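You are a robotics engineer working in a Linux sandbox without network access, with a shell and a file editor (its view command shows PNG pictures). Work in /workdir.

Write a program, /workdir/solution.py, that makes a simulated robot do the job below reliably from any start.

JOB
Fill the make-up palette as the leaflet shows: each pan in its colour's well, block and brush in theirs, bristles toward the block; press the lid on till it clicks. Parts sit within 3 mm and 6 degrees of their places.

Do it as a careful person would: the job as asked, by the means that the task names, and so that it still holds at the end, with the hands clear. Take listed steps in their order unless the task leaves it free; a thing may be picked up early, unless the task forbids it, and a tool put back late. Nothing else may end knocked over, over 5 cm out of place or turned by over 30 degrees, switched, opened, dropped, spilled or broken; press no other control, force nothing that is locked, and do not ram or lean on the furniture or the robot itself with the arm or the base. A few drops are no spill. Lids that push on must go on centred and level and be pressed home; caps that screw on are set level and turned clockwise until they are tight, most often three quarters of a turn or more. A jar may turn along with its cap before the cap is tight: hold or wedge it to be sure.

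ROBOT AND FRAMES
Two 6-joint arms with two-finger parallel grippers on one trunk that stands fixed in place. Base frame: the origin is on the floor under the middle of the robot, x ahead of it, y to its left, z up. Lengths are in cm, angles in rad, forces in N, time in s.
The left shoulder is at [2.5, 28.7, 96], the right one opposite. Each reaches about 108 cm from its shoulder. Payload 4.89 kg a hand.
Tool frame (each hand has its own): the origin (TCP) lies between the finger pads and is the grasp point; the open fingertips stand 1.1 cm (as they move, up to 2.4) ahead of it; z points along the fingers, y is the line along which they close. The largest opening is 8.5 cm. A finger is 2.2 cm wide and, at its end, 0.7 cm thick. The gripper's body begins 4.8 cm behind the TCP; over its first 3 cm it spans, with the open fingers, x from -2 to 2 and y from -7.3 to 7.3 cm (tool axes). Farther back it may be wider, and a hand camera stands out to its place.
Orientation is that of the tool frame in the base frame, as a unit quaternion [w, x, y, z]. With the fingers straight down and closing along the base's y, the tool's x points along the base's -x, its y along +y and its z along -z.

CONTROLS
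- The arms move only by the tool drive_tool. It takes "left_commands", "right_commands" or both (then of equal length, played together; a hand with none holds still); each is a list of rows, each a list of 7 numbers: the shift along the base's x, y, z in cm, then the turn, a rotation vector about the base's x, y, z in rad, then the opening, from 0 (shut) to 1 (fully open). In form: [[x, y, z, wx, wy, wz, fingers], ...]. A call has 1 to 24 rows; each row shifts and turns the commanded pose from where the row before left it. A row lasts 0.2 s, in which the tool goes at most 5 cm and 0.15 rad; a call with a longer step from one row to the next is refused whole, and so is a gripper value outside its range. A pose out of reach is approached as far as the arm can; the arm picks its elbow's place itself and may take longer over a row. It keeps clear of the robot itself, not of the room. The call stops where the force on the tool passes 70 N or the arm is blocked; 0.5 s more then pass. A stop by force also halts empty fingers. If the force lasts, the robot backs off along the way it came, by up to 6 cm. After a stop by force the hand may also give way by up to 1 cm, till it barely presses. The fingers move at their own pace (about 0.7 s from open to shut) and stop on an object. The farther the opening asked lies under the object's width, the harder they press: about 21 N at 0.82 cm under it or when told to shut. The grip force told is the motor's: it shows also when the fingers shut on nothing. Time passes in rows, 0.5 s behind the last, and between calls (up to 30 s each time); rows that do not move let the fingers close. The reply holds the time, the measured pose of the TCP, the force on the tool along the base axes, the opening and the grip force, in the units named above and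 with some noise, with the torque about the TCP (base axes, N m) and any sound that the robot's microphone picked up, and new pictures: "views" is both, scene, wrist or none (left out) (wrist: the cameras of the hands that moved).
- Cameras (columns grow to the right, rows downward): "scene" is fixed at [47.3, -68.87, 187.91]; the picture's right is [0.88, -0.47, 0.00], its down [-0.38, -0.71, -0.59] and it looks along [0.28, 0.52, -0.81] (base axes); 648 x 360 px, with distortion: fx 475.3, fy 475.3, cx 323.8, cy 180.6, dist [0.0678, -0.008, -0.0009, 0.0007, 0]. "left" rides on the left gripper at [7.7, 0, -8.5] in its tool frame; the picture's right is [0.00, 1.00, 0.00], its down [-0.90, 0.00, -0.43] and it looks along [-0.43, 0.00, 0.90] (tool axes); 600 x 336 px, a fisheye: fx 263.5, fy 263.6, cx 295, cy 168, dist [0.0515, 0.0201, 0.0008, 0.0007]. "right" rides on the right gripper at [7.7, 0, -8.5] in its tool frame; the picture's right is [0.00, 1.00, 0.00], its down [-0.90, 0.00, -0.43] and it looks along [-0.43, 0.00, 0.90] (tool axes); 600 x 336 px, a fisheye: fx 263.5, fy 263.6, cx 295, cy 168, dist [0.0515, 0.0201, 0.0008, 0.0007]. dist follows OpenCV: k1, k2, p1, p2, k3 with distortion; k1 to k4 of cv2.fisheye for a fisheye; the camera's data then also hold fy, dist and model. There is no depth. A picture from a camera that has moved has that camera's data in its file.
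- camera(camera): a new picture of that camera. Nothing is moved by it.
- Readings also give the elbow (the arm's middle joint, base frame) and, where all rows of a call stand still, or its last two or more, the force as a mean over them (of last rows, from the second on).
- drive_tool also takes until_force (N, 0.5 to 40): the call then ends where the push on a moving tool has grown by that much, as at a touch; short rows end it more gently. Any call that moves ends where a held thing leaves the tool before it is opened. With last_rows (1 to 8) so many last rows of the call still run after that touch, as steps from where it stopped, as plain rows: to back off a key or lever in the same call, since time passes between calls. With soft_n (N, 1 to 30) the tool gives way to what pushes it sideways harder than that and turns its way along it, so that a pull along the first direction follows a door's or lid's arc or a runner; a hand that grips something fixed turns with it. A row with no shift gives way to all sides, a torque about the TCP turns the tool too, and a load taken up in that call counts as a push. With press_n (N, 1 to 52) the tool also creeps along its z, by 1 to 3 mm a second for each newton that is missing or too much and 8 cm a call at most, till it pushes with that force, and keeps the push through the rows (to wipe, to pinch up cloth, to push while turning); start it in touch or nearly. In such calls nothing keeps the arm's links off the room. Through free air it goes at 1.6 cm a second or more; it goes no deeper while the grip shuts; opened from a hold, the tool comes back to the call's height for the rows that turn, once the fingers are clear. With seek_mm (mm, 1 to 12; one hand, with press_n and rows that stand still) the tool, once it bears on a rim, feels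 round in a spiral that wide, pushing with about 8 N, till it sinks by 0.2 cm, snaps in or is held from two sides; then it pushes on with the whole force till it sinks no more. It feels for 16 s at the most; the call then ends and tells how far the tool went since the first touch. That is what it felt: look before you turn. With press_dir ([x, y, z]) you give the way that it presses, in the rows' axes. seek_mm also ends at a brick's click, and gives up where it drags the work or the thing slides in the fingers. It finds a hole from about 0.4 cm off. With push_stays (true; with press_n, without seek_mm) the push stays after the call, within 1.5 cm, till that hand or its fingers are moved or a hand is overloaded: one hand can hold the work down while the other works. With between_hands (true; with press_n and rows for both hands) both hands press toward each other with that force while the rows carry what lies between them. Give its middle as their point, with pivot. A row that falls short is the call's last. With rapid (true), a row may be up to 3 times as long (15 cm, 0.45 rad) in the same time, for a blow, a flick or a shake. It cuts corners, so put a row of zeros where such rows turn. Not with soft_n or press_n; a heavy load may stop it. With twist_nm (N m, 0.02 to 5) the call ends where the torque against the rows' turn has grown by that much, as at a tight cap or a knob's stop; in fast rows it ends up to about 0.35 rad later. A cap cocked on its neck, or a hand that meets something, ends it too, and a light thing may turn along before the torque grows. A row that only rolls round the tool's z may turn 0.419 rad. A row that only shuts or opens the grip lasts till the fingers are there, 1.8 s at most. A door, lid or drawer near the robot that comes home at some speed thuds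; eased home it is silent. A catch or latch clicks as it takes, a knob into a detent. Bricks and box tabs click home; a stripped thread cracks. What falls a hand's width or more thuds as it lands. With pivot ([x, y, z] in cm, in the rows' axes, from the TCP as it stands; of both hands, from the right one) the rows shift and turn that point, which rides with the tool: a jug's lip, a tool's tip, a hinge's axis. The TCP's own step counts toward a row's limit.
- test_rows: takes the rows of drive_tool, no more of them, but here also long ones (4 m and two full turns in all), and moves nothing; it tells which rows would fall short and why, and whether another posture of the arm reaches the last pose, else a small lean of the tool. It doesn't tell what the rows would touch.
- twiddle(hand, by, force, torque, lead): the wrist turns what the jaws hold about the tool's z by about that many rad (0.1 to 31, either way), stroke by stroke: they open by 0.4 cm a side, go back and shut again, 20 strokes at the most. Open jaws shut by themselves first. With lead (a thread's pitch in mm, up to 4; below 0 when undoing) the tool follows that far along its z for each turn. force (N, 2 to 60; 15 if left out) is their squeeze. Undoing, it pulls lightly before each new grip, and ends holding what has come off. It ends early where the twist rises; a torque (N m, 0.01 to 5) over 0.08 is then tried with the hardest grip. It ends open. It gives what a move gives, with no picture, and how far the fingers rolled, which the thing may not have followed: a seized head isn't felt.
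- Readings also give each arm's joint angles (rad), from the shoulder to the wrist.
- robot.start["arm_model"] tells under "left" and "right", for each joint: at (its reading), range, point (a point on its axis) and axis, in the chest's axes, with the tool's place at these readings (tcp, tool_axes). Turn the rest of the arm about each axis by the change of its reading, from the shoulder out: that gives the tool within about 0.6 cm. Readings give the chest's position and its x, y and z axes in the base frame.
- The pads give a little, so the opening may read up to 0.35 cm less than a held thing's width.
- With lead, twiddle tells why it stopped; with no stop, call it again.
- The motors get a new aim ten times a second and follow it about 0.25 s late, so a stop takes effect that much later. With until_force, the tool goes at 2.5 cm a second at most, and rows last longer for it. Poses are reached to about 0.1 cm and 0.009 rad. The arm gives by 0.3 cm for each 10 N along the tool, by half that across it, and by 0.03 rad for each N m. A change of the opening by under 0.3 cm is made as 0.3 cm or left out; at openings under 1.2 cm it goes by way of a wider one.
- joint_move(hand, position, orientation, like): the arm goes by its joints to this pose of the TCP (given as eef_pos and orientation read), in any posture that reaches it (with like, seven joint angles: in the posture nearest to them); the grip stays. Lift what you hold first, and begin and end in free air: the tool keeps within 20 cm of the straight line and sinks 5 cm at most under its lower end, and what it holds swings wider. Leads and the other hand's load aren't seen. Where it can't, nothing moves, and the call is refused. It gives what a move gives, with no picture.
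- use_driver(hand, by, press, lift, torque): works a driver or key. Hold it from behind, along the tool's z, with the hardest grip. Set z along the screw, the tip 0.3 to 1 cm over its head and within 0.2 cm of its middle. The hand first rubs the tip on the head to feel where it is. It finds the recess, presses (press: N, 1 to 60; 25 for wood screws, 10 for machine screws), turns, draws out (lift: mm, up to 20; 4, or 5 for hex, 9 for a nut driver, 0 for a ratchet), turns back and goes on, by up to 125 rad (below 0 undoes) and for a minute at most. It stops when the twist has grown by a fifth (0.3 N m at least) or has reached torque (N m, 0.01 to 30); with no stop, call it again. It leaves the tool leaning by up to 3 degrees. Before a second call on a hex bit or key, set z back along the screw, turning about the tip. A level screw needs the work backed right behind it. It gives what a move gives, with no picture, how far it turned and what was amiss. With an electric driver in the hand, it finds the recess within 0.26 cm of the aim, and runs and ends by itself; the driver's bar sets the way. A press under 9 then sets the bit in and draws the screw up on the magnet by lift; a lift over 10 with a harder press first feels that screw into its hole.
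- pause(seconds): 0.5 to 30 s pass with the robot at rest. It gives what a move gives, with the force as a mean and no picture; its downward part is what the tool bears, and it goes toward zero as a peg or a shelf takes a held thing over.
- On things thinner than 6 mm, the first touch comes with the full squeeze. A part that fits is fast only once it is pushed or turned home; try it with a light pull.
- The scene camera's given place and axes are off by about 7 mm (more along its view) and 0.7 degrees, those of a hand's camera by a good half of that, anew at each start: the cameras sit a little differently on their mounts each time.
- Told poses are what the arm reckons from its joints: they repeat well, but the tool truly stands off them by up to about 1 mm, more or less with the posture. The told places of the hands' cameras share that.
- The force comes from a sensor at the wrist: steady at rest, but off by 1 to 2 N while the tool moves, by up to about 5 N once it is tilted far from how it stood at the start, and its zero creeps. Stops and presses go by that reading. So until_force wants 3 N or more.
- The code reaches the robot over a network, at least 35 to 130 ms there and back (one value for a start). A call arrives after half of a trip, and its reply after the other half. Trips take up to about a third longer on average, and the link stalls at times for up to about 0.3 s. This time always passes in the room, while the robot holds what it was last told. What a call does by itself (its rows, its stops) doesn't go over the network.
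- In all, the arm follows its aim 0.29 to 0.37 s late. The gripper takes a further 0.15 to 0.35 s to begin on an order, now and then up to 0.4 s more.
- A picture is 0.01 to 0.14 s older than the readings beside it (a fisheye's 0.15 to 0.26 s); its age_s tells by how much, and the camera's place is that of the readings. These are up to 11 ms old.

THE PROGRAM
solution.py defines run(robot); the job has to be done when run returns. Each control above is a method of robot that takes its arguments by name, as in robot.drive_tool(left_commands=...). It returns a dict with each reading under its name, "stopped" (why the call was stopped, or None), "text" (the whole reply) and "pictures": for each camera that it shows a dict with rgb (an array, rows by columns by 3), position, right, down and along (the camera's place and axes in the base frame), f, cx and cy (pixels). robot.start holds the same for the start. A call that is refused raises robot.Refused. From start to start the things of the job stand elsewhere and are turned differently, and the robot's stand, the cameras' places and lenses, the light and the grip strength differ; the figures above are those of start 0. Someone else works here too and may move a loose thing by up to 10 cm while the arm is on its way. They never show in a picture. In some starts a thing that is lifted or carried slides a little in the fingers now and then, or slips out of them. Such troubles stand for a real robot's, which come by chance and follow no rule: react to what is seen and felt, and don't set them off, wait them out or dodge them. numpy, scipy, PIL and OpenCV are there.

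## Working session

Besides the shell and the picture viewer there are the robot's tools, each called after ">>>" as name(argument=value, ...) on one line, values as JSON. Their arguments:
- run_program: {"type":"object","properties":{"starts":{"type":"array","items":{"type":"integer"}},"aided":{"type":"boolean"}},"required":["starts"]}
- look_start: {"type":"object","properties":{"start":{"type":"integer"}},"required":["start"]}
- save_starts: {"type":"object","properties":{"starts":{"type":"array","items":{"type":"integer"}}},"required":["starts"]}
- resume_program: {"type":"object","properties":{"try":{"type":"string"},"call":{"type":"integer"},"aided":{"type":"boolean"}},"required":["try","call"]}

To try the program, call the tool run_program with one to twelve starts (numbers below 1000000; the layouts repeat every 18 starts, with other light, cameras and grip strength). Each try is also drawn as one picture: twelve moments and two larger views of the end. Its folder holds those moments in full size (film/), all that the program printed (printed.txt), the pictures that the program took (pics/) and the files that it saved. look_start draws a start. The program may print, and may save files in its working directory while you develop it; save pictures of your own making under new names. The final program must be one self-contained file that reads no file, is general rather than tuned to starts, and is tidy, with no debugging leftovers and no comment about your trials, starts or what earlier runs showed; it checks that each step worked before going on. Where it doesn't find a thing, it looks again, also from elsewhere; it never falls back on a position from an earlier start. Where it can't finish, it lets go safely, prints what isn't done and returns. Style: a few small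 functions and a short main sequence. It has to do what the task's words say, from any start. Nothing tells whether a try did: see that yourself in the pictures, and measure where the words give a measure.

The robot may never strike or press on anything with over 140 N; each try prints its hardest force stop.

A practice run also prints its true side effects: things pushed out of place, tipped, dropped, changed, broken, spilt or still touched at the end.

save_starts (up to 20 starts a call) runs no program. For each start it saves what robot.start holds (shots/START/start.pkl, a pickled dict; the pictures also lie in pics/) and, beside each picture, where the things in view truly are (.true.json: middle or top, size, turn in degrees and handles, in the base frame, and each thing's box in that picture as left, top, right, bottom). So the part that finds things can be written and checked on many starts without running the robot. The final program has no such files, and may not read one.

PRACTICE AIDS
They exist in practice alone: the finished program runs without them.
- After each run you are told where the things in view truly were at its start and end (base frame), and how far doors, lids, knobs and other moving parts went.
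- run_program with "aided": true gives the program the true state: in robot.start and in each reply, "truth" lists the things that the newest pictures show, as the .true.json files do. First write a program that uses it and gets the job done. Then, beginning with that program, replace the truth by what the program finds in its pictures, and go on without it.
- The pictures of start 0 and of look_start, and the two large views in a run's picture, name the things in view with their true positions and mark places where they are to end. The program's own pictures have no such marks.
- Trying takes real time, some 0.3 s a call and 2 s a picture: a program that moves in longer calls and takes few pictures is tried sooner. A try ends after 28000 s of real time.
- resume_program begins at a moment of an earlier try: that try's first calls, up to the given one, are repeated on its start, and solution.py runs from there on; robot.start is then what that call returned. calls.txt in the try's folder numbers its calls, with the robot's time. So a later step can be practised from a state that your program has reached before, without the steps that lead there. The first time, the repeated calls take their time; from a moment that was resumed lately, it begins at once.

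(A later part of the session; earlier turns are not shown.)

>>> run_program(starts=[7], aided=true)

```text
start 7: the program ran to its end; ended at 212 s after 171 calls; force stops 0; side effects: none; picture: runs/007_start7/film.png
truly, at the start (base frame, cm): palette case middle [88.4, 14.6, 75.0], turned -90.0 degrees; white pan middle [83.7, -20.2, 74.6], turned -47.0 degrees; beige pan middle [80.4, 52.3, 74.6], turned -169.0 degrees; brown pan middle [80.0, -11.7, 75.0], turned -74.0 degrees; black pan middle [85.1, 44.4, 75.0], turned -1.0 degrees; yellow pan middle [75.3, 44.8, 75.0], turned -87.0 degrees; orange pan middle [85.8, -11.5, 75.0], turned -92.0 degrees; red pan middle [86.9, 38.2, 75.0], turned -81.0 degrees; pink pan middle [79.8, -5.1, 75.0], turned -98.0 degrees; green pan middle [85.6, -4.9, 75.0], turned -77.0 degrees; teal pan middle [81.1, 38.2, 75.0], turned -89.0 degrees; blue pan middle [73.5, 37.6, 75.0], turned -83.0 degrees; purple pan middle [74.0, -5.3, 75.0], turned -89.0 degrees; blending block middle [91.8, 41.5, 75.1], turned -84.0 degrees; lip brush middle [90.6, -7.9, 75.0], turned -4.0 degrees; palette lid middle [69.9, 18.8, 75.9], turned -92.0 degrees
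truly, at the end (base frame, cm): palette case middle [88.4, 13.2, 75.0], turned -89.0 degrees; white pan middle [83.7, -20.2, 74.6], turned -47.0 degrees; beige pan middle [80.4, 52.3, 74.6], turned -169.0 degrees; brown pan middle [80.0, -11.7, 75.0], turned -74.0 degrees; black pan middle [85.1, 44.4, 75.0], turned -1.0 degrees; yellow pan middle [75.3, 44.8, 75.0], turned -87.0 degrees; orange pan middle [85.8, -11.5, 75.0], turned -92.0 degrees; red pan middle [86.9, 38.2, 75.0], turned -81.0 degrees; pink pan middle [79.8, -5.1, 75.0], turned -98.0 degrees; green pan middle [85.6, -4.9, 75.0], turned -77.0 degrees; teal pan middle [83.9, 18.1, 75.4], turned -89.0 degrees; blue pan middle [73.5, 37.6, 75.0], turned -83.0 degrees; purple pan middle [74.0, -5.3, 75.0], turned -89.0 degrees; blending block middle [98.3, 7.7, 75.3], turned -89.0 degrees; lip brush middle [90.6, -7.9, 75.0], turned -4.0 degrees; palette lid middle [88.4, 13.2, 76.7], turned -89.0 degrees
 on the row's line, as far along as the tool got"]
[('palette lid', [88.4, 13.2, 76.7], -89.0, 0, [74.8, 78.6])]
move left [88.35 14.71 79.31] err [0.02 0.   0.25] rot [-0.007  0.004  0.009] t 201.5 F [1.8, 0.7, 1.3] T [0.2, -0.15, -0.1] gap 1.0 31.1  []
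[('palette lid', [88.4, 13.2, 76.7], -89.0, 0, [74.8, 78.6])]
move left [88.35 14.71 79.06] err [0.01 0.   0.5 ] rot [-0.008  0.003  0.009] t 202.7 F [-2.2, 1.2, 6.9] T [-0.01, 0.01, 0.02] gap 1.0 30.5  []
[('palette lid', [88.4, 13.2, 76.7], -89.0, 0, [74.8, 78.6])]
move left [88.35 14.71 78.81] err [0.01 0.   0.75] rot [-0.008  0.003  0.007] t 204.0 F [-2.9, 1.2, 11.5] T [0.21, 0.13, 0.05] gap 1.0 31.0  []
[('palette lid', [88.4, 13.2, 76.7], -89.0, 0, [74.8, 78.6])]
move left [88.35 14.71 78.56] err [0.02 0.   1.  ] rot [-0.008  0.003  0.007] t 205.3 F [-4.0, 1.5, 15.2] T [0.14, 0.19, 0.08] gap 1.0 30.3  []
[('palette lid', [88.4, 13.2, 76.7], -89.0, 0, [74.8, 78.6])]
move left [88.35 14.71 78.31] err [0.02 0.   1.25] rot [-0.008  0.003  0.007] t 206.6 F [-4.5, 1.6, 17.9] T [0.19, 0.16, 0.02] gap 1.0 30.7  []
[('palette lid', [88.4, 13.2, 76.7], -89.0, 0, [74.8, 78.6])]
move left [88.35 14.71 78.06] err [0.02 0.   1.5 ] rot [-0.008  0.003  0.007] t 207.9 F [-7.0, 2.1, 24.2] T [0.17, 0.16, 0.06] gap 1.0 30.8  []
[('palette lid', [88.4, 13.2, 76.7], -89.0, 0, [74.8, 78.6])]
time_s: 207.9
left_eef_pos: [88.37, 14.71, 79.56]
left_orientation: [0.002, 0.702, 0.712, -0.004]
left_contact_force: [-7.0, 2.1, 24.2]
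left_torque: [0.17, 0.16, 0.06]
left_finger_gap: 1.0
left_finger_force: 30.8
left_joint angles: [0.162, 1.115, 0.0, 0.74, 1.854, 1.562, -1.395]
left_elbow: [43.5, 35.1, 114.72]
right_eef_pos: [66.53, -33.51, 103.99]
right_orientation: [0.0, 0.0, 1.0, 0.0]
right_contact_force: [-0.1, 0.2, -0.1]
right_torque: [-0.02, -0.02, -0.01]
right_finger_gap: 8.51
right_finger_force: 0.0
right_joint angles: [-0.082, 0.274, 0.0, 1.522, 1.796, 1.571, -0.08]
right_elbow: [17.49, -42.21, 136.9]
left joints allow a turn about the tool's z of: [1.571, -4.363]
chest position: [-0.08, -0.02, 95.98]
chest axes: [[1.0, 0.0, 0.0008], [0.0, 1.0, 0.0001], [-0.0008, -0.0001, 1.0]]
move left [88.35 14.71 78.56] err [ 0.05 -0.04  0.88] rot [-0.008 -0.003  0.007] t 210.0 F [0.1, 1.2, 13.4] T [0.13, -0.04, 0.0] gap 2.29 0.8  []
move left [88.36 14.69 84.  ] err [-0.03  0.05  0.09] rot [-0.008  0.003  0.007] t 211.7 F [0.2, -0.2, -0.2] T [0.03, 0.04, 0.0] gap 2.52 0.1  []
[('palette lid', [88.4, 13.2, 76.7], -89.0, 0, [74.8, 78.6])]
```

```bash
cd /workdir; d=$(ls -d runs/*/ | tail -1); echo $d; cut -c1-230 $d/printed.txt
```

```text
runs/007_start7/
move left [81.1 38.2 82. ] err [-0.07  0.03  0.03] rot [ 0.002  0.002 -0.001] t 2.9 F [-0.1, -0.9, -0.1] T [0.11, -0.04, -0.01] gap 3.63 0.0  []
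move left [81.1  38.2  77.36] err [-0.04  0.07  0.03] rot [ 0.004 -0.002 -0.001] t 4.4 F [0.0, -0.2, -0.1] T [0.04, 0.01, 0.01] gap 3.63 0.1  []
move left [81.1  38.2  77.36] err [-0.03  0.07  0.05] rot [ 0.004 -0.002 -0.001] t 6.3 F [0.2, -0.1, 0.1] T [0.02, 0.02, 0.01] gap 2.81 30.7  []
move left [81.1 38.2 82. ] err [-0.06  0.05  0.03] rot [ 0.004 -0.002 -0.001] t 7.6 F [0.1, -0.3, -0.7] T [0.04, 0.0, -0.02] gap 2.81 31.1  []
move left [83.93 19.66 82.  ] err [-0.01 -0.01 -0.01] rot [-0.     0.002  0.001] t 9.2 F [-0.2, -0.4, -0.4] T [0.06, -0.03, -0.01] gap 2.81 30.6  []
probe [-0.06 -0.2 ] -> [-0.08 -0.15 78.21] [0.2, 0.1, 0.4] STOP
probe [ 0.   -0.11] -> [-0.02 -0.08 77.87] [0.5, 0.2, 0.3] free
probe [ 0.   -0.07] -> [ 0.   -0.08 77.87] [0.3, -0.2, -0.1] free
probe [ 0.01 -0.07] -> [ 0.   -0.07 77.83] [0.1, -0.3, 0.2] free
probe [-0.03 -0.03] -> [-0.02  0.   78.12] [0.4, -0.3, 0.0] STOP
probe [-0.02 -0.01] -> [-0.01 -0.02 77.88] [0.3, -0.7, 0.1] free
probe [-0.01 -0.02] -> [-0.02 -0.01 78.1 ] [1.1, -0.9, -0.6] STOP
probe [-0.03  0.15] -> [-0.03  0.15 78.27] [-0.1, -0.7, 0.6] STOP
probe [-0.07  0.09] -> [-0.07  0.04 78.19] [0.1, -0.5, 0.7] STOP
probe [-0.2   0.03] -> [-0.2   0.04 78.26] [-0.2, -0.7, 0.3] STOP
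probe [-0.2  -0.12] -> [-0.2  -0.1  78.27] [-0.3, -0.4, 1.3] STOP
probe [-0.12 -0.05] -> [-0.04 -0.03 78.14] [-0.1, -0.3, -0.3] STOP
probe [-0.16 -0.13] -> [-0.1  -0.11 78.16] [0.9, -0.6, 0.5] STOP
probe [-0.14 -0.07] -> [-0.08 -0.08 78.16] [0.6, -0.6, 0.8] STOP
probe [-0.07 -0.02] -> [-0.08 -0.02 77.88] [0.3, -0.3, 0.1] free
probe [-0.07 -0.03] -> [-0.06 -0.03 77.85] [0.5, -0.3, -0.2] free
probe [-0.01  0.04] -> [ 0.01  0.   78.17] [0.0, -0.7, 1.1] STOP
probe [ 0.09 -0.07] -> [ 0.06 -0.08 78.19] [-0.8, -0.6, 1.3] STOP
probe [0.12 0.  ] -> [ 0.14  0.   78.27] [-0.3, -0.3, 0.9] STOP
move left [83.89 19.6  78.4 ] err [ 0.04 -0.07 -0.03] rot [-0.     0.002  0.001] t 97.5 F [-0.1, -0.5, 0.0] T [0.08, -0.01, 0.0] gap 2.81 30.5  []
move left [83.89 19.6  77.  ] err [ 0.01 -0.04  0.74] rot [-0.     0.002  0.001] t 100.5 F [0.0, 0.2, 1.5] T [0.04, -0.02, -0.01] gap 2.81 30.4 stopped in row 12 (left hand): the force on the tool changed ["stopped in row 12 (left
move left [83.9  19.56 77.74] err [0. 0. 0.] rot [-0.     0.002  0.001] t 102.2 F [0.2, -0.1, 0.4] T [0.02, 0.01, 0.0] gap 3.48 0.1  []
move left [83.93 19.66 80.  ] err [-0.07 -0.03  0.02] rot [-0.     0.002  0.001] t 103.1 F [0.0, 0.0, -0.2] T [0.01, -0.01, -0.01] gap 3.48 0.0  []
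move left [83.93 19.66 80.  ] err [-0.07 -0.03  0.03] rot [-0.     0.002  0.001] t 105.2 F [-0.2, -0.1, -0.1] T [0.01, -0.05, 0.0] gap 0.0 25.1  []
move left [83.93 19.66 78.6 ] err [-0.03 -0.03  0.01] rot [0.    0.    0.001] t 106.0 F [-0.4, -0.3, 0.3] T [0.03, -0.08, 0.01] gap 0.0 25.0  []
move left [83.93 19.66 77.  ] err [-0.02 -0.03  1.4 ] rot [0.    0.    0.001] t 109.9 F [-0.7, -1.1, 3.3] T [0.12, -0.08, 0.0] gap 0.0 20.9 stopped in row 16 (left hand): the force on the tool changed ["stopped in row 16 (left han
the tool's z of: [3.142, -2.793]
chest position: [-0.02, 0.0, 96.0]
chest axes: [[1.0, 0.0, 0.0001], [0.0, 1.0, 0.0], [-0.0001, 0.0, 1.0]]
stopped in row 16 (left hand): the force on the tool changed by as much as was asked; the commanded pose now lies on the row's line, as far along as the tool got
move left [83.93 19.66 82.  ] err [-0.03  0.03 -0.11] rot [0.    0.    0.001] t 110.8 F [-0.5, 0.0, 0.1] T [0.0, -0.08, -0.02] gap 0.0 25.2  []
move left [91.8 41.5 82. ] err [ 0.02  0.03 -0.07] rot [-0.002 -0.    -0.001] t 112.7 F [-0.1, -0.3, 0.3] T [0.04, -0.04, 0.01] gap 5.14 0.0  []
move left [91.8  41.5  77.25] err [-0.01  0.   -0.07] rot [ 0.    -0.002 -0.001] t 114.2 F [0.1, -0.2, 0.3] T [0.03, 0.01, 0.01] gap 5.14 0.2  []
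move left [91.8  41.5  77.25] err [ 0.   -0.04  0.04] rot [-0.002 -0.002 -0.001] t 116.5 F [-0.7, -0.4, 2.8] T [-0.01, -0.07, -0.02] gap 3.37 30.9  []
move left [91.8 41.5 82. ] err [ 0.01 -0.02 -0.03] rot [ 0.    -0.002 -0.001] t 117.9 F [0.2, -0.5, 0.6] T [0.07, 0.03, -0.02] gap 3.37 30.8  []
move left [92.22  6.12 82.  ] err [-0.21  2.96 -0.03] rot [ 0.    -0.004  0.013] t 120.4 F [0.7, 0.6, -0.1] T [-0.09, 0.1, -0.01] gap 3.37 30.5  []
move left [92.22  6.12 78.4 ] err [-0.17  3.06 -0.11] rot [ 0.    -0.004  0.003] t 121.5 F [0.2, -0.3, -0.1] T [0.04, 0.02, 0.0] gap 3.37 30.6  []
move left [92.22  6.12 77.  ] err [-0.16  3.01  1.16] rot [ 0.    -0.004  0.003] t 123.3 F [0.1, -0.3, 0.8] T [0.03, 0.0, 0.01] gap 3.37 30.5 stopped in row 6 (left hand): the force on the tool changed  ["stopped in row 6 (left ha
[('blending block', [92.1, 9.1, 76.0], -89.0, 1, [75.2, 76.8])]
move left [92.06  9.13 78.16] err [0. 0. 0.] rot [ 0.    -0.004  0.003] t 125.3 F [0.4, 0.0, 0.0] T [0.02, 0.05, 0.0] gap 4.62 0.1  []
move left [92.22  6.12 82.  ] err [-0.3   1.6  -1.97] rot [-0.006 -0.008  0.003] t 126.4 F [0.0, 0.1, -0.1] T [-0.01, 0.0, -0.02] gap 4.62 0.1  []
[('blending block', [92.1, 8.9, 76.0], -89.0, 0, [75.3, 76.8])]
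move left [69.8  18.75 83.  ] err [-0.37  1.6  -2.07] rot [-0.011  0.     0.007] t 129.5 F [0.6, -0.2, 0.9] T [0.04, 0.08, 0.0] gap 2.55 0.1  []
move left [69.8  18.75 78.92] err [-0.12  1.51 -0.27] rot [-0.006  0.003  0.009] t 132.1 F [-5.6, 1.0, 37.4] T [0.26, 0.26, 0.01] gap 2.66 6.8  []
move left [69.8  18.75 78.92] err [ 0.09  1.53 -0.13] rot [-0.007 -0.01   0.001] t 134.0 F [0.1, 2.4, 39.2] T [0.01, 0.13, -0.09] gap 1.0 30.9  []
move left [69.8  18.75 83.  ] err [-0.28  1.58 -2.02] rot [-0.006  0.006  0.005] t 135.5 F [-0.3, 0.0, -1.3] T [0.02, -0.05, -0.02] gap 1.0 30.4  []
[('palette lid', [69.4, 18.8, 78.1], -92.0, 0, [76.1, 80.0])]
move left [88.36 14.69 83.  ] err [-0.39  1.57 -2.04] rot [-0.013  0.007  0.009] t 137.3 F [-0.4, 0.0, -0.5] T [0.06, 0.06, -0.03] gap 1.0 30.9  []
move left [88.36 14.69 80.5 ] err [-0.06  1.51 -0.96] rot [-0.014 -0.006  0.004] t 138.6 F [2.0, -0.8, 17.2] T [0.23, 0.1, 0.0] gap 1.0 30.6  ['heard=snap']
[('palette lid', [88.3, 14.7, 76.7], -89.0, 0, [74.8, 78.6])]
probe [-0.06  1.51] -> [-0.17  1.5  79.54] [3.0, -0.5, 0.2] STOP
[('palette case', [88.0, 14.8, 76.3], -89.0, 1, [75.1, 77.4]), ('palette lid', [88.1, 14.8, 77.9], -89.0, 1, [75.9, 79.9])]
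probe [-0.06  0.11] -> [-0.05  0.08 80.39] [-0.4, 0.5, -1.9] STOP
[('palette case', [88.4, 13.2, 76.4], -90.0, 1, [75.2, 77.7]), ('palette lid', [88.3, 13.2, 78.1], -89.0, 1, [75.9, 80.2])]
probe [-0.1   0.02] -> [-0.06 -0.02 79.59] [-0.1, -1.0, -1.9] STOP
[('palette case', [88.3, 13.2, 76.5], -90.0, 0, [75.3, 77.6]), ('palette lid', [88.3, 13.2, 78.1], -89.0, 0, [76.1, 80.1])]
probe [0.22 0.01] -> [ 0.15  0.03 80.39] [-0.4, -0.3, -2.5] STOP
[('palette case', [88.6, 13.2, 76.5], -89.0, 1, [75.2, 77.7]), ('palette lid', [88.6, 13.2, 78.1], -89.0, 1, [76.0, 80.2])]
probe [-0.22  0.03] -> [-0.18 -0.01 79.58] [-0.1, -0.7, -1.0] STOP
[('palette case', [88.2, 13.2, 76.4], -89.0, 0, [75.3, 77.6]), ('palette lid', [88.2, 13.2, 78.1], -89.0, 0, [76.1, 80.1])]
probe [-0.01  0.14] -> [-0.03  0.09 79.57] [-0.3, -0.2, -1.3] STOP
[('palette case', [88.4, 13.3, 76.4], -89.0, 0, [75.4, 77.5]), ('palette lid', [88.4, 13.3, 78.1], -89.0, 0, [76.1, 80.0])]
probe [ 0.05 -0.11] -> [ 0.07 -0.08 80.09] [-0.7, 0.2, -3.3] STOP
[('palette case', [88.4, 13.1, 76.4], -89.0, 0, [75.3, 77.5]), ('palette lid', [88.4, 13.1, 78.0], -89.0, 0, [76.1, 80.0])]
probe [-0.01  0.21] -> [-0.02  0.21 79.56] [-0.3, -1.0, -1.2] STOP
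[('palette case', [88.3, 13.4, 76.4], -89.0, 0, [75.4, 77.5]), ('palette lid', [88.3, 13.4, 78.1], -89.0, 0, [76.1, 80.0])]
probe [-0.03 -0.23] -> [ 0.01 -0.23 79.57] [-1.0, 0.2, -1.1] STOP
[('palette case', [88.4, 12.9, 76.4], -89.0, 0, [75.4, 77.5]), ('palette lid', [88.4, 12.9, 78.1], -89.0, 0, [76.1, 80.0])]
move left [88.36 14.69 80.5 ] err [-0.06  0.    0.  ] rot [-0.008  0.006  0.009] t 196.7 F [-0.2, -0.8, -4.4] T [0.18, -0.04, 0.01] gap 1.0 30.4  []
move left [88.36 14.69 79.  ] err [-0.01  0.02  0.56] rot [-0.007  0.004  0.007] t 199.9 F [0.2, -0.2, -2.2] T [0.03, -0.07, -0.05] gap 1.0 30.5 stopped in row 13 (left hand): the force on the tool changed ["stopped in row 13 (lef
[('palette lid', [88.4, 13.2, 76.7], -89.0, 0, [74.8, 78.6])]
move left [88.35 14.71 79.31] err [0.02 0.   0.25] rot [-0.007  0.004  0.009] t 201.5 F [1.8, 0.7, 1.3] T [0.2, -0.15, -0.1] gap 1.0 31.1  []
[('palette lid', [88.4, 13.2, 76.7], -89.0, 0, [74.8, 78.6])]
move left [88.35 14.71 79.06] err [0.01 0.   0.5 ] rot [-0.008  0.003  0.009] t 202.7 F [-2.2, 1.2, 6.9] T [-0.01, 0.01, 0.02] gap 1.0 30.5  []
[('palette lid', [88.4, 13.2, 76.7], -89.0, 0, [74.8, 78.6])]
move left [88.35 14.71 78.81] err [0.01 0.   0.75] rot [-0.008  0.003  0.007] t 204.0 F [-2.9, 1.2, 11.5] T [0.21, 0.13, 0.05] gap 1.0 31.0  []
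[('palette lid', [88.4, 13.2, 76.7], -89.0, 0, [74.8, 78.6])]
move left [88.35 14.71 78.56] err [0.02 0.   1.  ] rot [-0.008  0.003  0.007] t 205.3 F [-4.0, 1.5, 15.2] T [0.14, 0.19, 0.08] gap 1.0 30.3  []
[('palette lid', [88.4, 13.2, 76.7], -89.0, 0, [74.8, 78.6])]
move left [88.35 14.71 78.31] err [0.02 0.   1.25] rot [-0.008  0.003  0.007] t 206.6 F [-4.5, 1.6, 17.9] T [0.19, 0.16, 0.02] gap 1.0 30.7  []
[('palette lid', [88.4, 13.2, 76.7], -89.0, 0, [74.8, 78.6])]
move left [88.35 14.71 78.06] err [0.02 0.   1.5 ] rot [-0.008  0.003  0.007] t 207.9 F [-7.0, 2.1, 24.2] T [0.17, 0.16, 0.06] gap 1.0 30.8  []
[('palette lid', [88.4, 13.2, 76.7], -89.0, 0, [74.8, 78.6])]
time_s: 207.9
left_eef_pos: [88.37, 14.71, 79.56]
left_orientation: [0.002, 0.702, 0.712, -0.004]
left_contact_force: [-7.0, 2.1, 24.2]
left_torque: [0.17, 0.16, 0.06]
left_finger_gap: 1.0
left_finger_force: 30.8
left_joint angles: [0.162, 1.115, 0.0, 0.74, 1.854, 1.562, -1.395]
left_elbow: [43.5, 35.1, 114.72]
right_eef_pos: [66.53, -33.51, 103.99]
right_orientation: [0.0, 0.0, 1.0, 0.0]
right_contact_force: [-0.1, 0.2, -0.1]
right_torque: [-0.02, -0.02, -0.01]
right_finger_gap: 8.51
right_finger_force: 0.0
right_joint angles: [-0.082, 0.274, 0.0, 1.522, 1.796, 1.571, -0.08]
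right_elbow: [17.49, -42.21, 136.9]
left joints allow a turn about the tool's z of: [1.571, -4.363]
chest position: [-0.08, -0.02, 95.98]
chest axes: [[1.0, 0.0, 0.0008], [0.0, 1.0, 0.0001], [-0.0008, -0.0001, 1.0]]
move left [88.35 14.71 78.56] err [ 0.05 -0.04  0.88] rot [-0.008 -0.003  0.007] t 210.0 F [0.1, 1.2, 13.4] T [0.13, -0.04, 0.0] gap 2.29 0.8  []
move left [88.36 14.69 84.  ] err [-0.03  0.05  0.09] rot [-0.008  0.003  0.007] t 211.7 F [0.2, -0.2, -0.2] T [0.03, 0.04, 0.0] gap 2.52 0.1  []
[('palette lid', [88.4, 13.2, 76.7], -89.0, 0, [74.8, 78.6])]
```

```bash
cd /workdir; mkdir -p src; cat > src/arm.py <<'EOF'
import numpy as np, cv2, pickle, time
from collections import namedtuple
from scipy.spatial.transform import Rotation
UP=np.array([0.,0,1])
def turn(axis,deg): return Rotation.from_euler(axis,deg,degrees=True).as_matrix()
def tool_axes(yaw,tilt): return turn('z',yaw)@turn('y',180-tilt)
class Arm:
    def __init__(s,robot,side):
        s.robot,s.side,s.reading,s.grip=robot,side,robot.start,1.0
        m=robot.start['arm_model'][side]; P=np.array(m['point']); A=np.array(m['axis'])
        off=lambda a,b,ax: np.linalg.norm(np.cross(a-b,ax))
        s.base=P[0]+robot.start['chest position']
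        s.span=off(P[3],P[1],A[1])+off(P[4],P[3],A[1])
        s.offset=(P[5]-P[0])@A[1]; s.wrist=off(P[5],P[6],A[6]); s.hand=abs((m['tcp']-P[5])@A[6])
        s.yaw=0.
        pic=robot.start['pictures'][side]; p,R=s.pose()
        s.cam=R.T@(pic['position']-p); s.cam_dir=R.T@pic['along']
    def pose(s):
        w,x,y,z=s.reading[s.side+'_orientation']
        return np.array(s.reading[s.side+'_eef_pos']),Rotation.from_quat([x,y,z,w]).as_matrix()
    def slack(s,p,yaw,tilt):
        z=tool_axes(yaw,tilt)[:,2]; W=p-s.hand*z-s.base
        h=np.arctan2(W[1],W[0])-np.arcsin(s.offset/np.hypot(W[0],W[1])); n=np.array([-np.sin(h),np.cos(h),0])
        a=np.cross(z,n); V=W-s.wrist*a/np.linalg.norm(a)-s.offset*n
        return s.span-np.linalg.norm(V)
    def go(s,p,yaw,tilt,**kw):
        p0,R0=s.pose(); R=tool_axes(yaw,tilt); d=p-p0; w=Rotation.from_matrix(R@R0.T).as_rotvec()
        n=int(max(1,np.ceil(np.linalg.norm(d)/4.9),np.ceil(np.linalg.norm(w)/0.145)))
        rows=[[*map(float,d/n),*map(float,w/n),s.grip]]*n+[[0,0,0,0,0,0,s.grip]]*2
        s.reading=s.robot.drive_tool(**{s.side+'_commands':rows},**kw)
        e=s.pose()[0]-p
        if np.abs(e).max()>.25: print('ERR',s.side,p,e,s.reading['text'][-300:])
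        return s.reading
    def look(s,point,dist,yaw=0,tilts=(-5,0,5,10,15,20,25,30,35,40,45)):
        for tilt in tilts:
            p=point-tool_axes(yaw,tilt)@(s.cam+dist*s.cam_dir)
            if s.slack(p,yaw,tilt)>1.5: break
        return s.go(p,yaw,tilt,views='wrist'),tilt
EOF
cat src/arm.py > solution.py; cat >> solution.py <<'EOF'
def run(robot):
    T={t['name']:t for t in robot.start['truth']}
    c=np.array(T['palette case']['centre']); L,R=Arm(robot,'left'),Arm(robot,'right'); out={'start':robot.start}
    def shot(name,arm,*a,**k):
        r,t=arm.look(*a,**k); out[name]=r
    shot('sR0',R,c+[-12,-27,0],27); shot('sR1',R,c+[5,-27,0],27)
    b=np.array(T['lip brush']['centre']); shot('brush',R,b,17,yaw=20)
    b=np.array(T['white pan']['centre']); shot('white',R,b,17,yaw=10)
    b=np.array(T['brown pan']['centre']); shot('brown',R,b,17,yaw=-25)
    R.go(np.array([60,-40,100.]),0,0)
    shot('sL0',L,c+[-12,27,0],27); shot('sL1',L,c+[5,27,0],27)
    b=np.array(T['blending block']['centre']); shot('block',L,b,17,yaw=-10)
    b=np.array(T['beige pan']['centre']); shot('beige',L,b,17,yaw=15)
    shot('c0',L,c,20,yaw=30); shot('c1',L,c,19,yaw=-50,tilts=(0,5,10,15,20,25));shot('c2',L,c,19,yaw=-10,tilts=(25,30))
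    b=np.array(T['palette lid']['centre']); shot('lid',L,b,20,yaw=-60)
    pickle.dump(out,open('views.pkl','wb'))
EOF
```

```text
(no output)
```

>>> run_program(starts=[0,2,4,6], aided=true)

```text
start 0: the program ran to its end; ended at 32 s after 14 calls; force stops 0; side effects: none; picture: runs/008_start0/film.png
truly, at the start (base frame, cm): palette case middle [94.5, 7.4, 75.0], turned -91.0 degrees; white pan middle [84.6, -30.4, 74.6], turned 144.0 degrees; beige pan middle [81.2, 44.2, 74.6], turned -21.0 degrees; brown pan middle [79.4, -29.9, 74.6], turned -173.0 degrees; black pan middle [91.9, 34.8, 75.0], turned -103.0 degrees; yellow pan middle [79.0, 36.5, 75.0], turned 167.0 degrees; orange pan middle [89.9, -30.3, 74.6], turned -83.0 degrees; red pan middle [90.2, 28.7, 75.0], turned -170.0 degrees; pink pan middle [86.1, -14.2, 75.0], turned -100.0 degrees; green pan middle [91.0, -14.9, 75.0], turned 160.0 degrees; teal pan middle [85.0, 28.1, 75.0], turned 99.0 degrees; blue pan middle [75.7, 41.9, 74.6], turned 95.0 degrees; purple pan middle [80.3, -14.2, 75.0], turned -91.0 degrees; blending block middle [97.2, 27.1, 75.1], turned -35.0 degrees; lip brush middle [96.8, -17.3, 75.0], turned -6.0 degrees; palette lid middle [73.9, 7.7, 75.9], turned -93.0 degrees
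truly, at the end (base frame, cm): palette case middle [94.5, 7.4, 75.0], turned -91.0 degrees; white pan middle [84.6, -30.4, 74.6], turned 144.0 degrees; beige pan middle [81.2, 44.2, 74.6], turned -21.0 degrees; brown pan middle [79.4, -29.9, 74.6], turned -173.0 degrees; black pan middle [91.9, 34.8, 75.0], turned -103.0 degrees; yellow pan middle [79.0, 36.5, 75.0], turned 167.0 degrees; orange pan middle [89.9, -30.3, 74.6], turned -83.0 degrees; red pan middle [90.2, 28.7, 75.0], turned -170.0 degrees; pink pan middle [86.1, -14.2, 75.0], turned -100.0 degrees; green pan middle [91.0, -14.9, 75.0], turned 160.0 degrees; teal pan middle [85.0, 28.1, 75.0], turned 99.0 degrees; blue pan middle [75.7, 41.9, 74.6], turned 95.0 degrees; purple pan middle [80.3, -14.2, 75.0], turned -91.0 degrees; blending block middle [97.2, 27.1, 75.1], turned -35.0 degrees; lip brush middle [96.8, -17.3, 75.0], turned -6.0 degrees; palette lid middle [73.9, 7.7, 75.9], turned -93.0 degrees

start 2: the program ran to its end; ended at 31 s after 14 calls; force stops 0; side effects: none; picture: runs/008_start2/film.png
truly, at the start (base frame, cm): palette case middle [88.0, 10.4, 75.0], turned 89.0 degrees; white pan middle [86.0, -18.5, 75.0], turned 9.0 degrees; beige pan middle [80.8, 46.8, 74.6], turned -88.0 degrees; brown pan middle [81.5, -18.7, 75.0], turned -88.0 degrees; black pan middle [86.9, 39.8, 75.0], turned -103.0 degrees; yellow pan middle [75.3, 39.8, 75.0], turned -87.0 degrees; orange pan middle [76.7, -24.1, 74.6], turned -91.0 degrees; red pan middle [88.7, 26.4, 74.6], turned 24.0 degrees; pink pan middle [81.1, -9.2, 75.0], turned -100.0 degrees; green pan middle [99.8, -14.2, 74.6], turned -121.0 degrees; teal pan middle [77.3, 34.4, 75.0], turned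 -57.0 degrees; blue pan middle [70.7, 46.2, 74.6], turned 53.0 degrees; purple pan middle [75.3, -9.2, 75.0], turned -91.0 degrees; blending block middle [100.4, 37.7, 74.8], turned 101.0 degrees; lip brush middle [92.4, -8.8, 75.0], turned -40.0 degrees; palette lid middle [69.5, 13.8, 75.9], turned -87.0 degrees
truly, at the end (base frame, cm): palette case middle [88.0, 10.4, 75.0], turned 89.0 degrees; beige pan middle [80.8, 46.8, 74.6], turned -88.0 degrees; brown pan middle [81.5, -18.7, 75.0], turned -88.0 degrees; black pan middle [86.9, 39.8, 75.0], turned -103.0 degrees; yellow pan middle [75.3, 39.8, 75.0], turned -87.0 degrees; orange pan middle [76.7, -24.1, 74.6], turned -91.0 degrees; red pan middle [88.7, 26.4, 74.6], turned 24.0 degrees; pink pan middle [81.1, -9.2, 75.0], turned -100.0 degrees; green pan middle [99.8, -14.2, 74.6], turned -121.0 degrees; teal pan middle [77.3, 34.4, 75.0], turned -57.0 degrees; blue pan middle [70.7, 46.2, 74.6], turned 53.0 degrees; purple pan middle [75.3, -9.2, 75.0], turned -91.0 degrees; blending block middle [100.4, 37.7, 74.8], turned 101.0 degrees; lip brush middle [92.4, -8.8, 75.0], turned -40.0 degrees; palette lid middle [69.5, 13.8, 75.9], turned -87.0 degrees; left refill tray middle [83.5, 36.5, 74.6], turned -90.0 degrees

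start 4: the program ran to its end; ended at 31 s after 14 calls; force stops 0; side effects: none; picture: runs/008_start4/film.png
truly, at the start (base frame, cm): palette case middle [87.6, 22.3, 75.0], turned -88.0 degrees; white pan middle [86.8, -10.7, 75.0], turned 13.0 degrees; beige pan middle [81.1, 49.8, 75.0], turned -90.0 degrees; brown pan middle [77.4, -11.6, 75.6], turned 176.0 degrees; black pan middle [84.4, 56.8, 74.6], turned -49.0 degrees; yellow pan middle [73.8, 50.9, 75.0], turned 49.0 degrees; orange pan middle [88.7, -0.2, 75.0], turned -113.0 degrees; red pan middle [89.8, 41.1, 75.0], turned -88.0 degrees; pink pan middle [80.2, -4.9, 75.0], turned -10.0 degrees; green pan middle [101.9, -4.3, 74.6], turned -73.0 degrees; teal pan middle [81.1, 43.2, 75.0], turned -89.0 degrees; blue pan middle [75.0, 41.0, 75.0], turned -81.0 degrees; purple pan middle [80.2, -10.6, 75.0], turned -2.0 degrees; blending block middle [92.7, 47.4, 75.1], turned -175.0 degrees; lip brush middle [83.3, 5.8, 75.0], turned 84.0 degrees; palette lid middle [67.8, 24.6, 75.9], turned -90.0 degrees
truly, at the end (base frame, cm): palette case middle [87.6, 22.3, 75.0], turned -88.0 degrees; white pan middle [86.8, -10.7, 75.0], turned 13.0 degrees; beige pan middle [81.1, 49.8, 75.0], turned -90.0 degrees; brown pan middle [77.4, -11.6, 75.6], turned 176.0 degrees; black pan middle [84.4, 56.8, 74.6], turned -49.0 degrees; yellow pan middle [73.8, 50.9, 75.0], turned 49.0 degrees; orange pan middle [88.7, -0.2, 75.0], turned -113.0 degrees; red pan middle [89.8, 41.1, 75.0], turned -88.0 degrees; pink pan middle [80.2, -4.9, 75.0], turned -10.0 degrees; green pan middle [101.9, -4.3, 74.6], turned -73.0 degrees; teal pan middle [81.1, 43.2, 75.0], turned -89.0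 degrees; blue pan middle [75.0, 41.0, 75.0], turned -81.0 degrees; purple pan middle [80.2, -10.6, 75.0], turned -2.0 degrees; blending block middle [92.7, 47.4, 75.1], turned -175.0 degrees; lip brush middle [83.3, 5.8, 75.0], turned 84.0 degrees; palette lid middle [67.8, 24.6, 75.9], turned -90.0 degrees

start 6: the program ran to its end; ended at 31 s after 14 calls; force stops 0; side effects: none; picture: runs/008_start6/film.png
truly, at the start (base frame, cm): palette case middle [86.8, 5.8, 75.0], turned -91.0 degrees; white pan middle [75.3, -20.8, 75.0], turned -77.0 degrees; beige pan middle [74.0, 34.0, 75.0], turned -38.0 degrees; brown pan middle [78.0, -27.4, 74.6], turned -106.0 degrees; black pan middle [86.9, 34.8, 75.0], turned -103.0 degrees; yellow pan middle [71.6, 41.9, 74.6], turned 33.0 degrees; orange pan middle [82.7, -21.9, 75.0], turned 124.0 degrees; red pan middle [86.9, 28.2, 75.0], turned -81.0 degrees; pink pan middle [81.1, -14.2, 75.0], turned -100.0 degrees; green pan middle [97.1, -13.3, 74.6], turned 88.0 degrees; teal pan middle [81.1, 28.2, 75.0], turned -89.0 degrees; blue pan middle [75.3, 28.2, 75.0], turned -78.0 degrees; purple pan middle [75.3, -14.2, 75.0], turned -91.0 degrees; blending block middle [98.8, 33.0, 74.8], turned 63.0 degrees; lip brush middle [104.6, -19.0, 74.6], turned -172.0 degrees; palette lid middle [69.3, 9.4, 75.9], turned -88.0 degrees
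truly, at the end (base frame, cm): palette case middle [86.8, 5.8, 75.0], turned -91.0 degrees; white pan middle [75.3, -20.8, 75.0], turned -77.0 degrees; beige pan middle [74.0, 34.0, 75.0], turned -38.0 degrees; brown pan middle [78.0, -27.4, 74.6], turned -106.0 degrees; black pan middle [86.9, 34.8, 75.0], turned -103.0 degrees; yellow pan middle [71.6, 41.9, 74.6], turned 33.0 degrees; red pan middle [86.9, 28.2, 75.0], turned -81.0 degrees; pink pan middle [81.1, -14.2, 75.0], turned -100.0 degrees; green pan middle [97.1, -13.3, 74.6], turned 88.0 degrees; teal pan middle [81.1, 28.2, 75.0], turned -89.0 degrees; blue pan middle [75.3, 28.2, 75.0], turned -78.0 degrees; purple pan middle [75.3, -14.2, 75.0], turned -91.0 degrees; blending block middle [98.8, 33.0, 74.8], turned 63.0 degrees; lip brush middle [104.6, -19.0, 74.6], turned -172.0 degrees; palette lid middle [69.3, 9.4, 75.9], turned -88.0 degrees; left refill tray middle [83.5, 31.5, 74.6], turned -90.0 degrees
```

```bash
cd /workdir; ls -d runs/*/ | tail -4; for d in $(ls -d runs/*/ | tail -4); do cat $d/printed.txt; stat -c '%y' $d/views.pkl; done
```

```text
runs/008_start0/
runs/008_start2/
runs/008_start4/
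runs/008_start6/
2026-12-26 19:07:25.444152574 +0000
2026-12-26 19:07:24.728152548 +0000
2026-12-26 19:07:25.308152569 +0000
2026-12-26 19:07:25.332152570 +0000
```

```bash
cd /workdir && ls -la && cat geo.py && cat src/arm.py && cat solution.py
```

```text
total 64
drwxr-xr-x  8 agent agent 4096 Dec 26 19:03 .
drwxr-xr-x 22 root  root  4096 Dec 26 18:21 ..
-rw-r--r--  1 agent agent 2947 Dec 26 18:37 cal0.py
-rw-r--r--  1 agent agent 1082 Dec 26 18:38 geo.py
-rw-r--r--  1 agent agent 1486 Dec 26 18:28 lib0.py
-rw-r--r--  1 agent agent 1934 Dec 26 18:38 lib1.py
-rw-r--r--  1 agent agent 1311 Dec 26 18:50 m1.py
-rw-r--r--  1 agent agent  289 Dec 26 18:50 m2.py
-rw-r--r--  1 agent agent  474 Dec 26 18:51 m3.py
drwxr-xr-x  2 agent agent 4096 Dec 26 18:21 pics
drwxr-xr-x 12 agent agent 4096 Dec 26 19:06 runs
drwxr-xr-x 20 agent agent 4096 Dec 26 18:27 shots
-rw-r--r--  1 agent agent 3120 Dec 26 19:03 solution.py
drwxr-xr-x  2 agent agent 4096 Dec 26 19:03 src
drwxr-xr-x  3 agent agent 4096 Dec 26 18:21 start0
drwxr-xr-x  2 agent agent 4096 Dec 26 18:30 tmp
import numpy as np, cv2, pickle
def project(p,P):
    A=np.array([p['right'],p['down'],p['along']]); q=(np.asarray(P,float)-p['position'])@A.T
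    x,y,z=q[...,0],q[...,1],q[...,2]; k=p['dist']
    if p['model']=='fisheye':
        r=np.hypot(x,y)+1e-9; t=np.arctan2(r,z); t2=t*t
        s=t*(1+t2*(k[0]+t2*(k[1]+t2*(k[2]+t2*k[3]))))/r; u,v=x*s,y*s
    else:
        x,y=x/z,y/z; r2=x*x+y*y; s=1+r2*(k[0]+r2*(k[1]+r2*k[4]))
        u=x*s+2*k[2]*x*y+k[3]*(r2+2*x*x); v=y*s+k[2]*(r2+2*y*y)+2*k[3]*x*y
    return np.stack([p['f']*u+p['cx'],p['fy']*v+p['cy']],-1)
def ortho(p,c,yaw,z,w,h,res):
    a=np.radians(yaw); ex=np.array([np.cos(a),np.sin(a)]); ey=np.array([-ex[1],ex[0]])
    u=(np.arange(int(w/res))+.5)*res-w/2; v=h/2-(np.arange(int(h/res))+.5)*res
    U,V=np.meshgrid(u,v); P=np.dstack([c[0]+U*ex[0]+V*ey[0],c[1]+U*ex[1]+V*ey[1],np.full_like(U,z)])
    m=project(p,P).astype(np.float32)
    return cv2.remap(p['rgb'],m[...,0],m[...,1],cv2.INTER_CUBIC)
def load(f):
    r=pickle.load(open(f,"rb")); r=r[0] if isinstance(r,tuple) else r; return list(r['pictures'].values())[0]
import numpy as np, cv2, pickle, time
from collections import namedtuple
from scipy.spatial.transform import Rotation
UP=np.array([0.,0,1])
def turn(axis,deg): return Rotation.from_euler(axis,deg,degrees=True).as_matrix()
def tool_axes(yaw,tilt): return turn('z',yaw)@turn('y',180-tilt)
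class Arm:
    def __init__(s,robot,side):
        s.robot,s.side,s.reading,s.grip=robot,side,robot.start,1.0
        m=robot.start['arm_model'][side]; P=np.array(m['point']); A=np.array(m['axis'])
        off=lambda a,b,ax: np.linalg.norm(np.cross(a-b,ax))
        s.base=P[0]+robot.start['chest position']
        s.span=off(P[3],P[1],A[1])+off(P[4],P[3],A[1])
        s.offset=(P[5]-P[0])@A[1]; s.wrist=off(P[5],P[6],A[6]); s.hand=abs((m['tcp']-P[5])@A[6])
        s.yaw=0.
        pic=robot.start['pictures'][side]; p,R=s.pose()
        s.cam=R.T@(pic['position']-p); s.cam_dir=R.T@pic['along']
    def pose(s):
        w,x,y,z=s.reading[s.side+'_orientation']
        return np.array(s.reading[s.side+'_eef_pos']),Rotation.from_quat([x,y,z,w]).as_matrix()
    def slack(s,p,yaw,tilt):
        z=tool_axes(yaw,tilt)[:,2]; W=p-s.hand*z-s.base
        h=np.arctan2(W[1],W[0])-np.arcsin(s.offset/np.hypot(W[0],W[1])); n=np.array([-np.sin(h),np.cos(h),0])
        a=np.cross(z,n); V=W-s.wrist*a/np.linalg.norm(a)-s.offset*n
        return s.span-np.linalg.norm(V)
    def go(s,p,yaw,tilt,**kw):
        p0,R0=s.pose(); R=tool_axes(yaw,tilt); d=p-p0; w=Rotation.from_matrix(R@R0.T).as_rotvec()
        n=int(max(1,np.ceil(np.linalg.norm(d)/4.9),np.ceil(np.linalg.norm(w)/0.145)))
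        rows=[[*map(float,d/n),*map(float,w/n),s.grip]]*n+[[0,0,0,0,0,0,s.grip]]*2
        s.reading=s.robot.drive_tool(**{s.side+'_commands':rows},**kw)
        e=s.pose()[0]-p
        if np.abs(e).max()>.25: print('ERR',s.side,p,e,s.reading['text'][-300:])
        return s.reading
    def look(s,point,dist,yaw=0,tilts=(-5,0,5,10,15,20,25,30,35,40,45)):
        for tilt in tilts:
            p=point-tool_axes(yaw,tilt)@(s.cam+dist*s.cam_dir)
            if s.slack(p,yaw,tilt)>1.5: break
        return s.go(p,yaw,tilt,views='wrist'),tilt
import numpy as np, cv2, pickle, time
from collections import namedtuple
from scipy.spatial.transform import Rotation
UP=np.array([0.,0,1])
def turn(axis,deg): return Rotation.from_euler(axis,deg,degrees=True).as_matrix()
def tool_axes(yaw,tilt): return turn('z',yaw)@turn('y',180-tilt)
class Arm:
    def __init__(s,robot,side):
        s.robot,s.side,s.reading,s.grip=robot,side,robot.start,1.0
        m=robot.start['arm_model'][side]; P=np.array(m['point']); A=np.array(m['axis'])
        off=lambda a,b,ax: np.linalg.norm(np.cross(a-b,ax))
        s.base=P[0]+robot.start['chest position']
        s.span=off(P[3],P[1],A[1])+off(P[4],P[3],A[1])
        s.offset=(P[5]-P[0])@A[1]; s.wrist=off(P[5],P[6],A[6]); s.hand=abs((m['tcp']-P[5])@A[6])
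        s.yaw=0.
        pic=robot.start['pictures'][side]; p,R=s.pose()
        s.cam=R.T@(pic['position']-p); s.cam_dir=R.T@pic['along']
    def pose(s):
        w,x,y,z=s.reading[s.side+'_orientation']
        return np.array(s.reading[s.side+'_eef_pos']),Rotation.from_quat([x,y,z,w]).as_matrix()
    def slack(s,p,yaw,tilt):
        z=tool_axes(yaw,tilt)[:,2]; W=p-s.hand*z-s.base
        h=np.arctan2(W[1],W[0])-np.arcsin(s.offset/np.hypot(W[0],W[1])); n=np.array([-np.sin(h),np.cos(h),0])
        a=np.cross(z,n); V=W-s.wrist*a/np.linalg.norm(a)-s.offset*n
        return s.span-np.linalg.norm(V)
    def go(s,p,yaw,tilt,**kw):
        p0,R0=s.pose(); R=tool_axes(yaw,tilt); d=p-p0; w=Rotation.from_matrix(R@R0.T).as_rotvec()
        n=int(max(1,np.ceil(np.linalg.norm(d)/4.9),np.ceil(np.linalg.norm(w)/0.145)))
        rows=[[*map(float,d/n),*map(float,w/n),s.grip]]*n+[[0,0,0,0,0,0,s.grip]]*2
        s.reading=s.robot.drive_tool(**{s.side+'_commands':rows},**kw)
        e=s.pose()[0]-p
        if np.abs(e).max()>.25: print('ERR',s.side,p,e,s.reading['text'][-300:])
        return s.reading
    def look(s,point,dist,yaw=0,tilts=(-5,0,5,10,15,20,25,30,35,40,45)):
        for tilt in tilts:
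            p=point-tool_axes(yaw,tilt)@(s.cam+dist*s.cam_dir)
            if s.slack(p,yaw,tilt)>1.5: break
        return s.go(p,yaw,tilt,views='wrist'),tilt
def run(robot):
    T={t['name']:t for t in robot.start['truth']}
    c=np.array(T['palette case']['centre']); L,R=Arm(robot,'left'),Arm(robot,'right'); out={'start':robot.start}
    def shot(name,arm,*a,**k):
        r,t=arm.look(*a,**k); out[name]=r
    shot('sR0',R,c+[-12,-27,0],27); shot('sR1',R,c+[5,-27,0],27)
    b=np.array(T['lip brush']['centre']); shot('brush',R,b,17,yaw=20)
    b=np.array(T['white pan']['centre']); shot('white',R,b,17,yaw=10)
    b=np.array(T['brown pan']['centre']); shot('brown',R,b,17,yaw=-25)
    R.go(np.array([60,-40,100.]),0,0)
    shot('sL0',L,c+[-12,27,0],27); shot('sL1',L,c+[5,27,0],27)
    b=np.array(T['blending block']['centre']); shot('block',L,b,17,yaw=-10)
    b=np.array(T['beige pan']['centre']); shot('beige',L,b,17,yaw=15)
    shot('c0',L,c,20,yaw=30); shot('c1',L,c,19,yaw=-50,tilts=(0,5,10,15,20,25));shot('c2',L,c,19,yaw=-10,tilts=(25,30))
    b=np.array(T['palette lid']['centre']); shot('lid',L,b,20,yaw=-60)
    pickle.dump(out,open('views.pkl','wb'))
```

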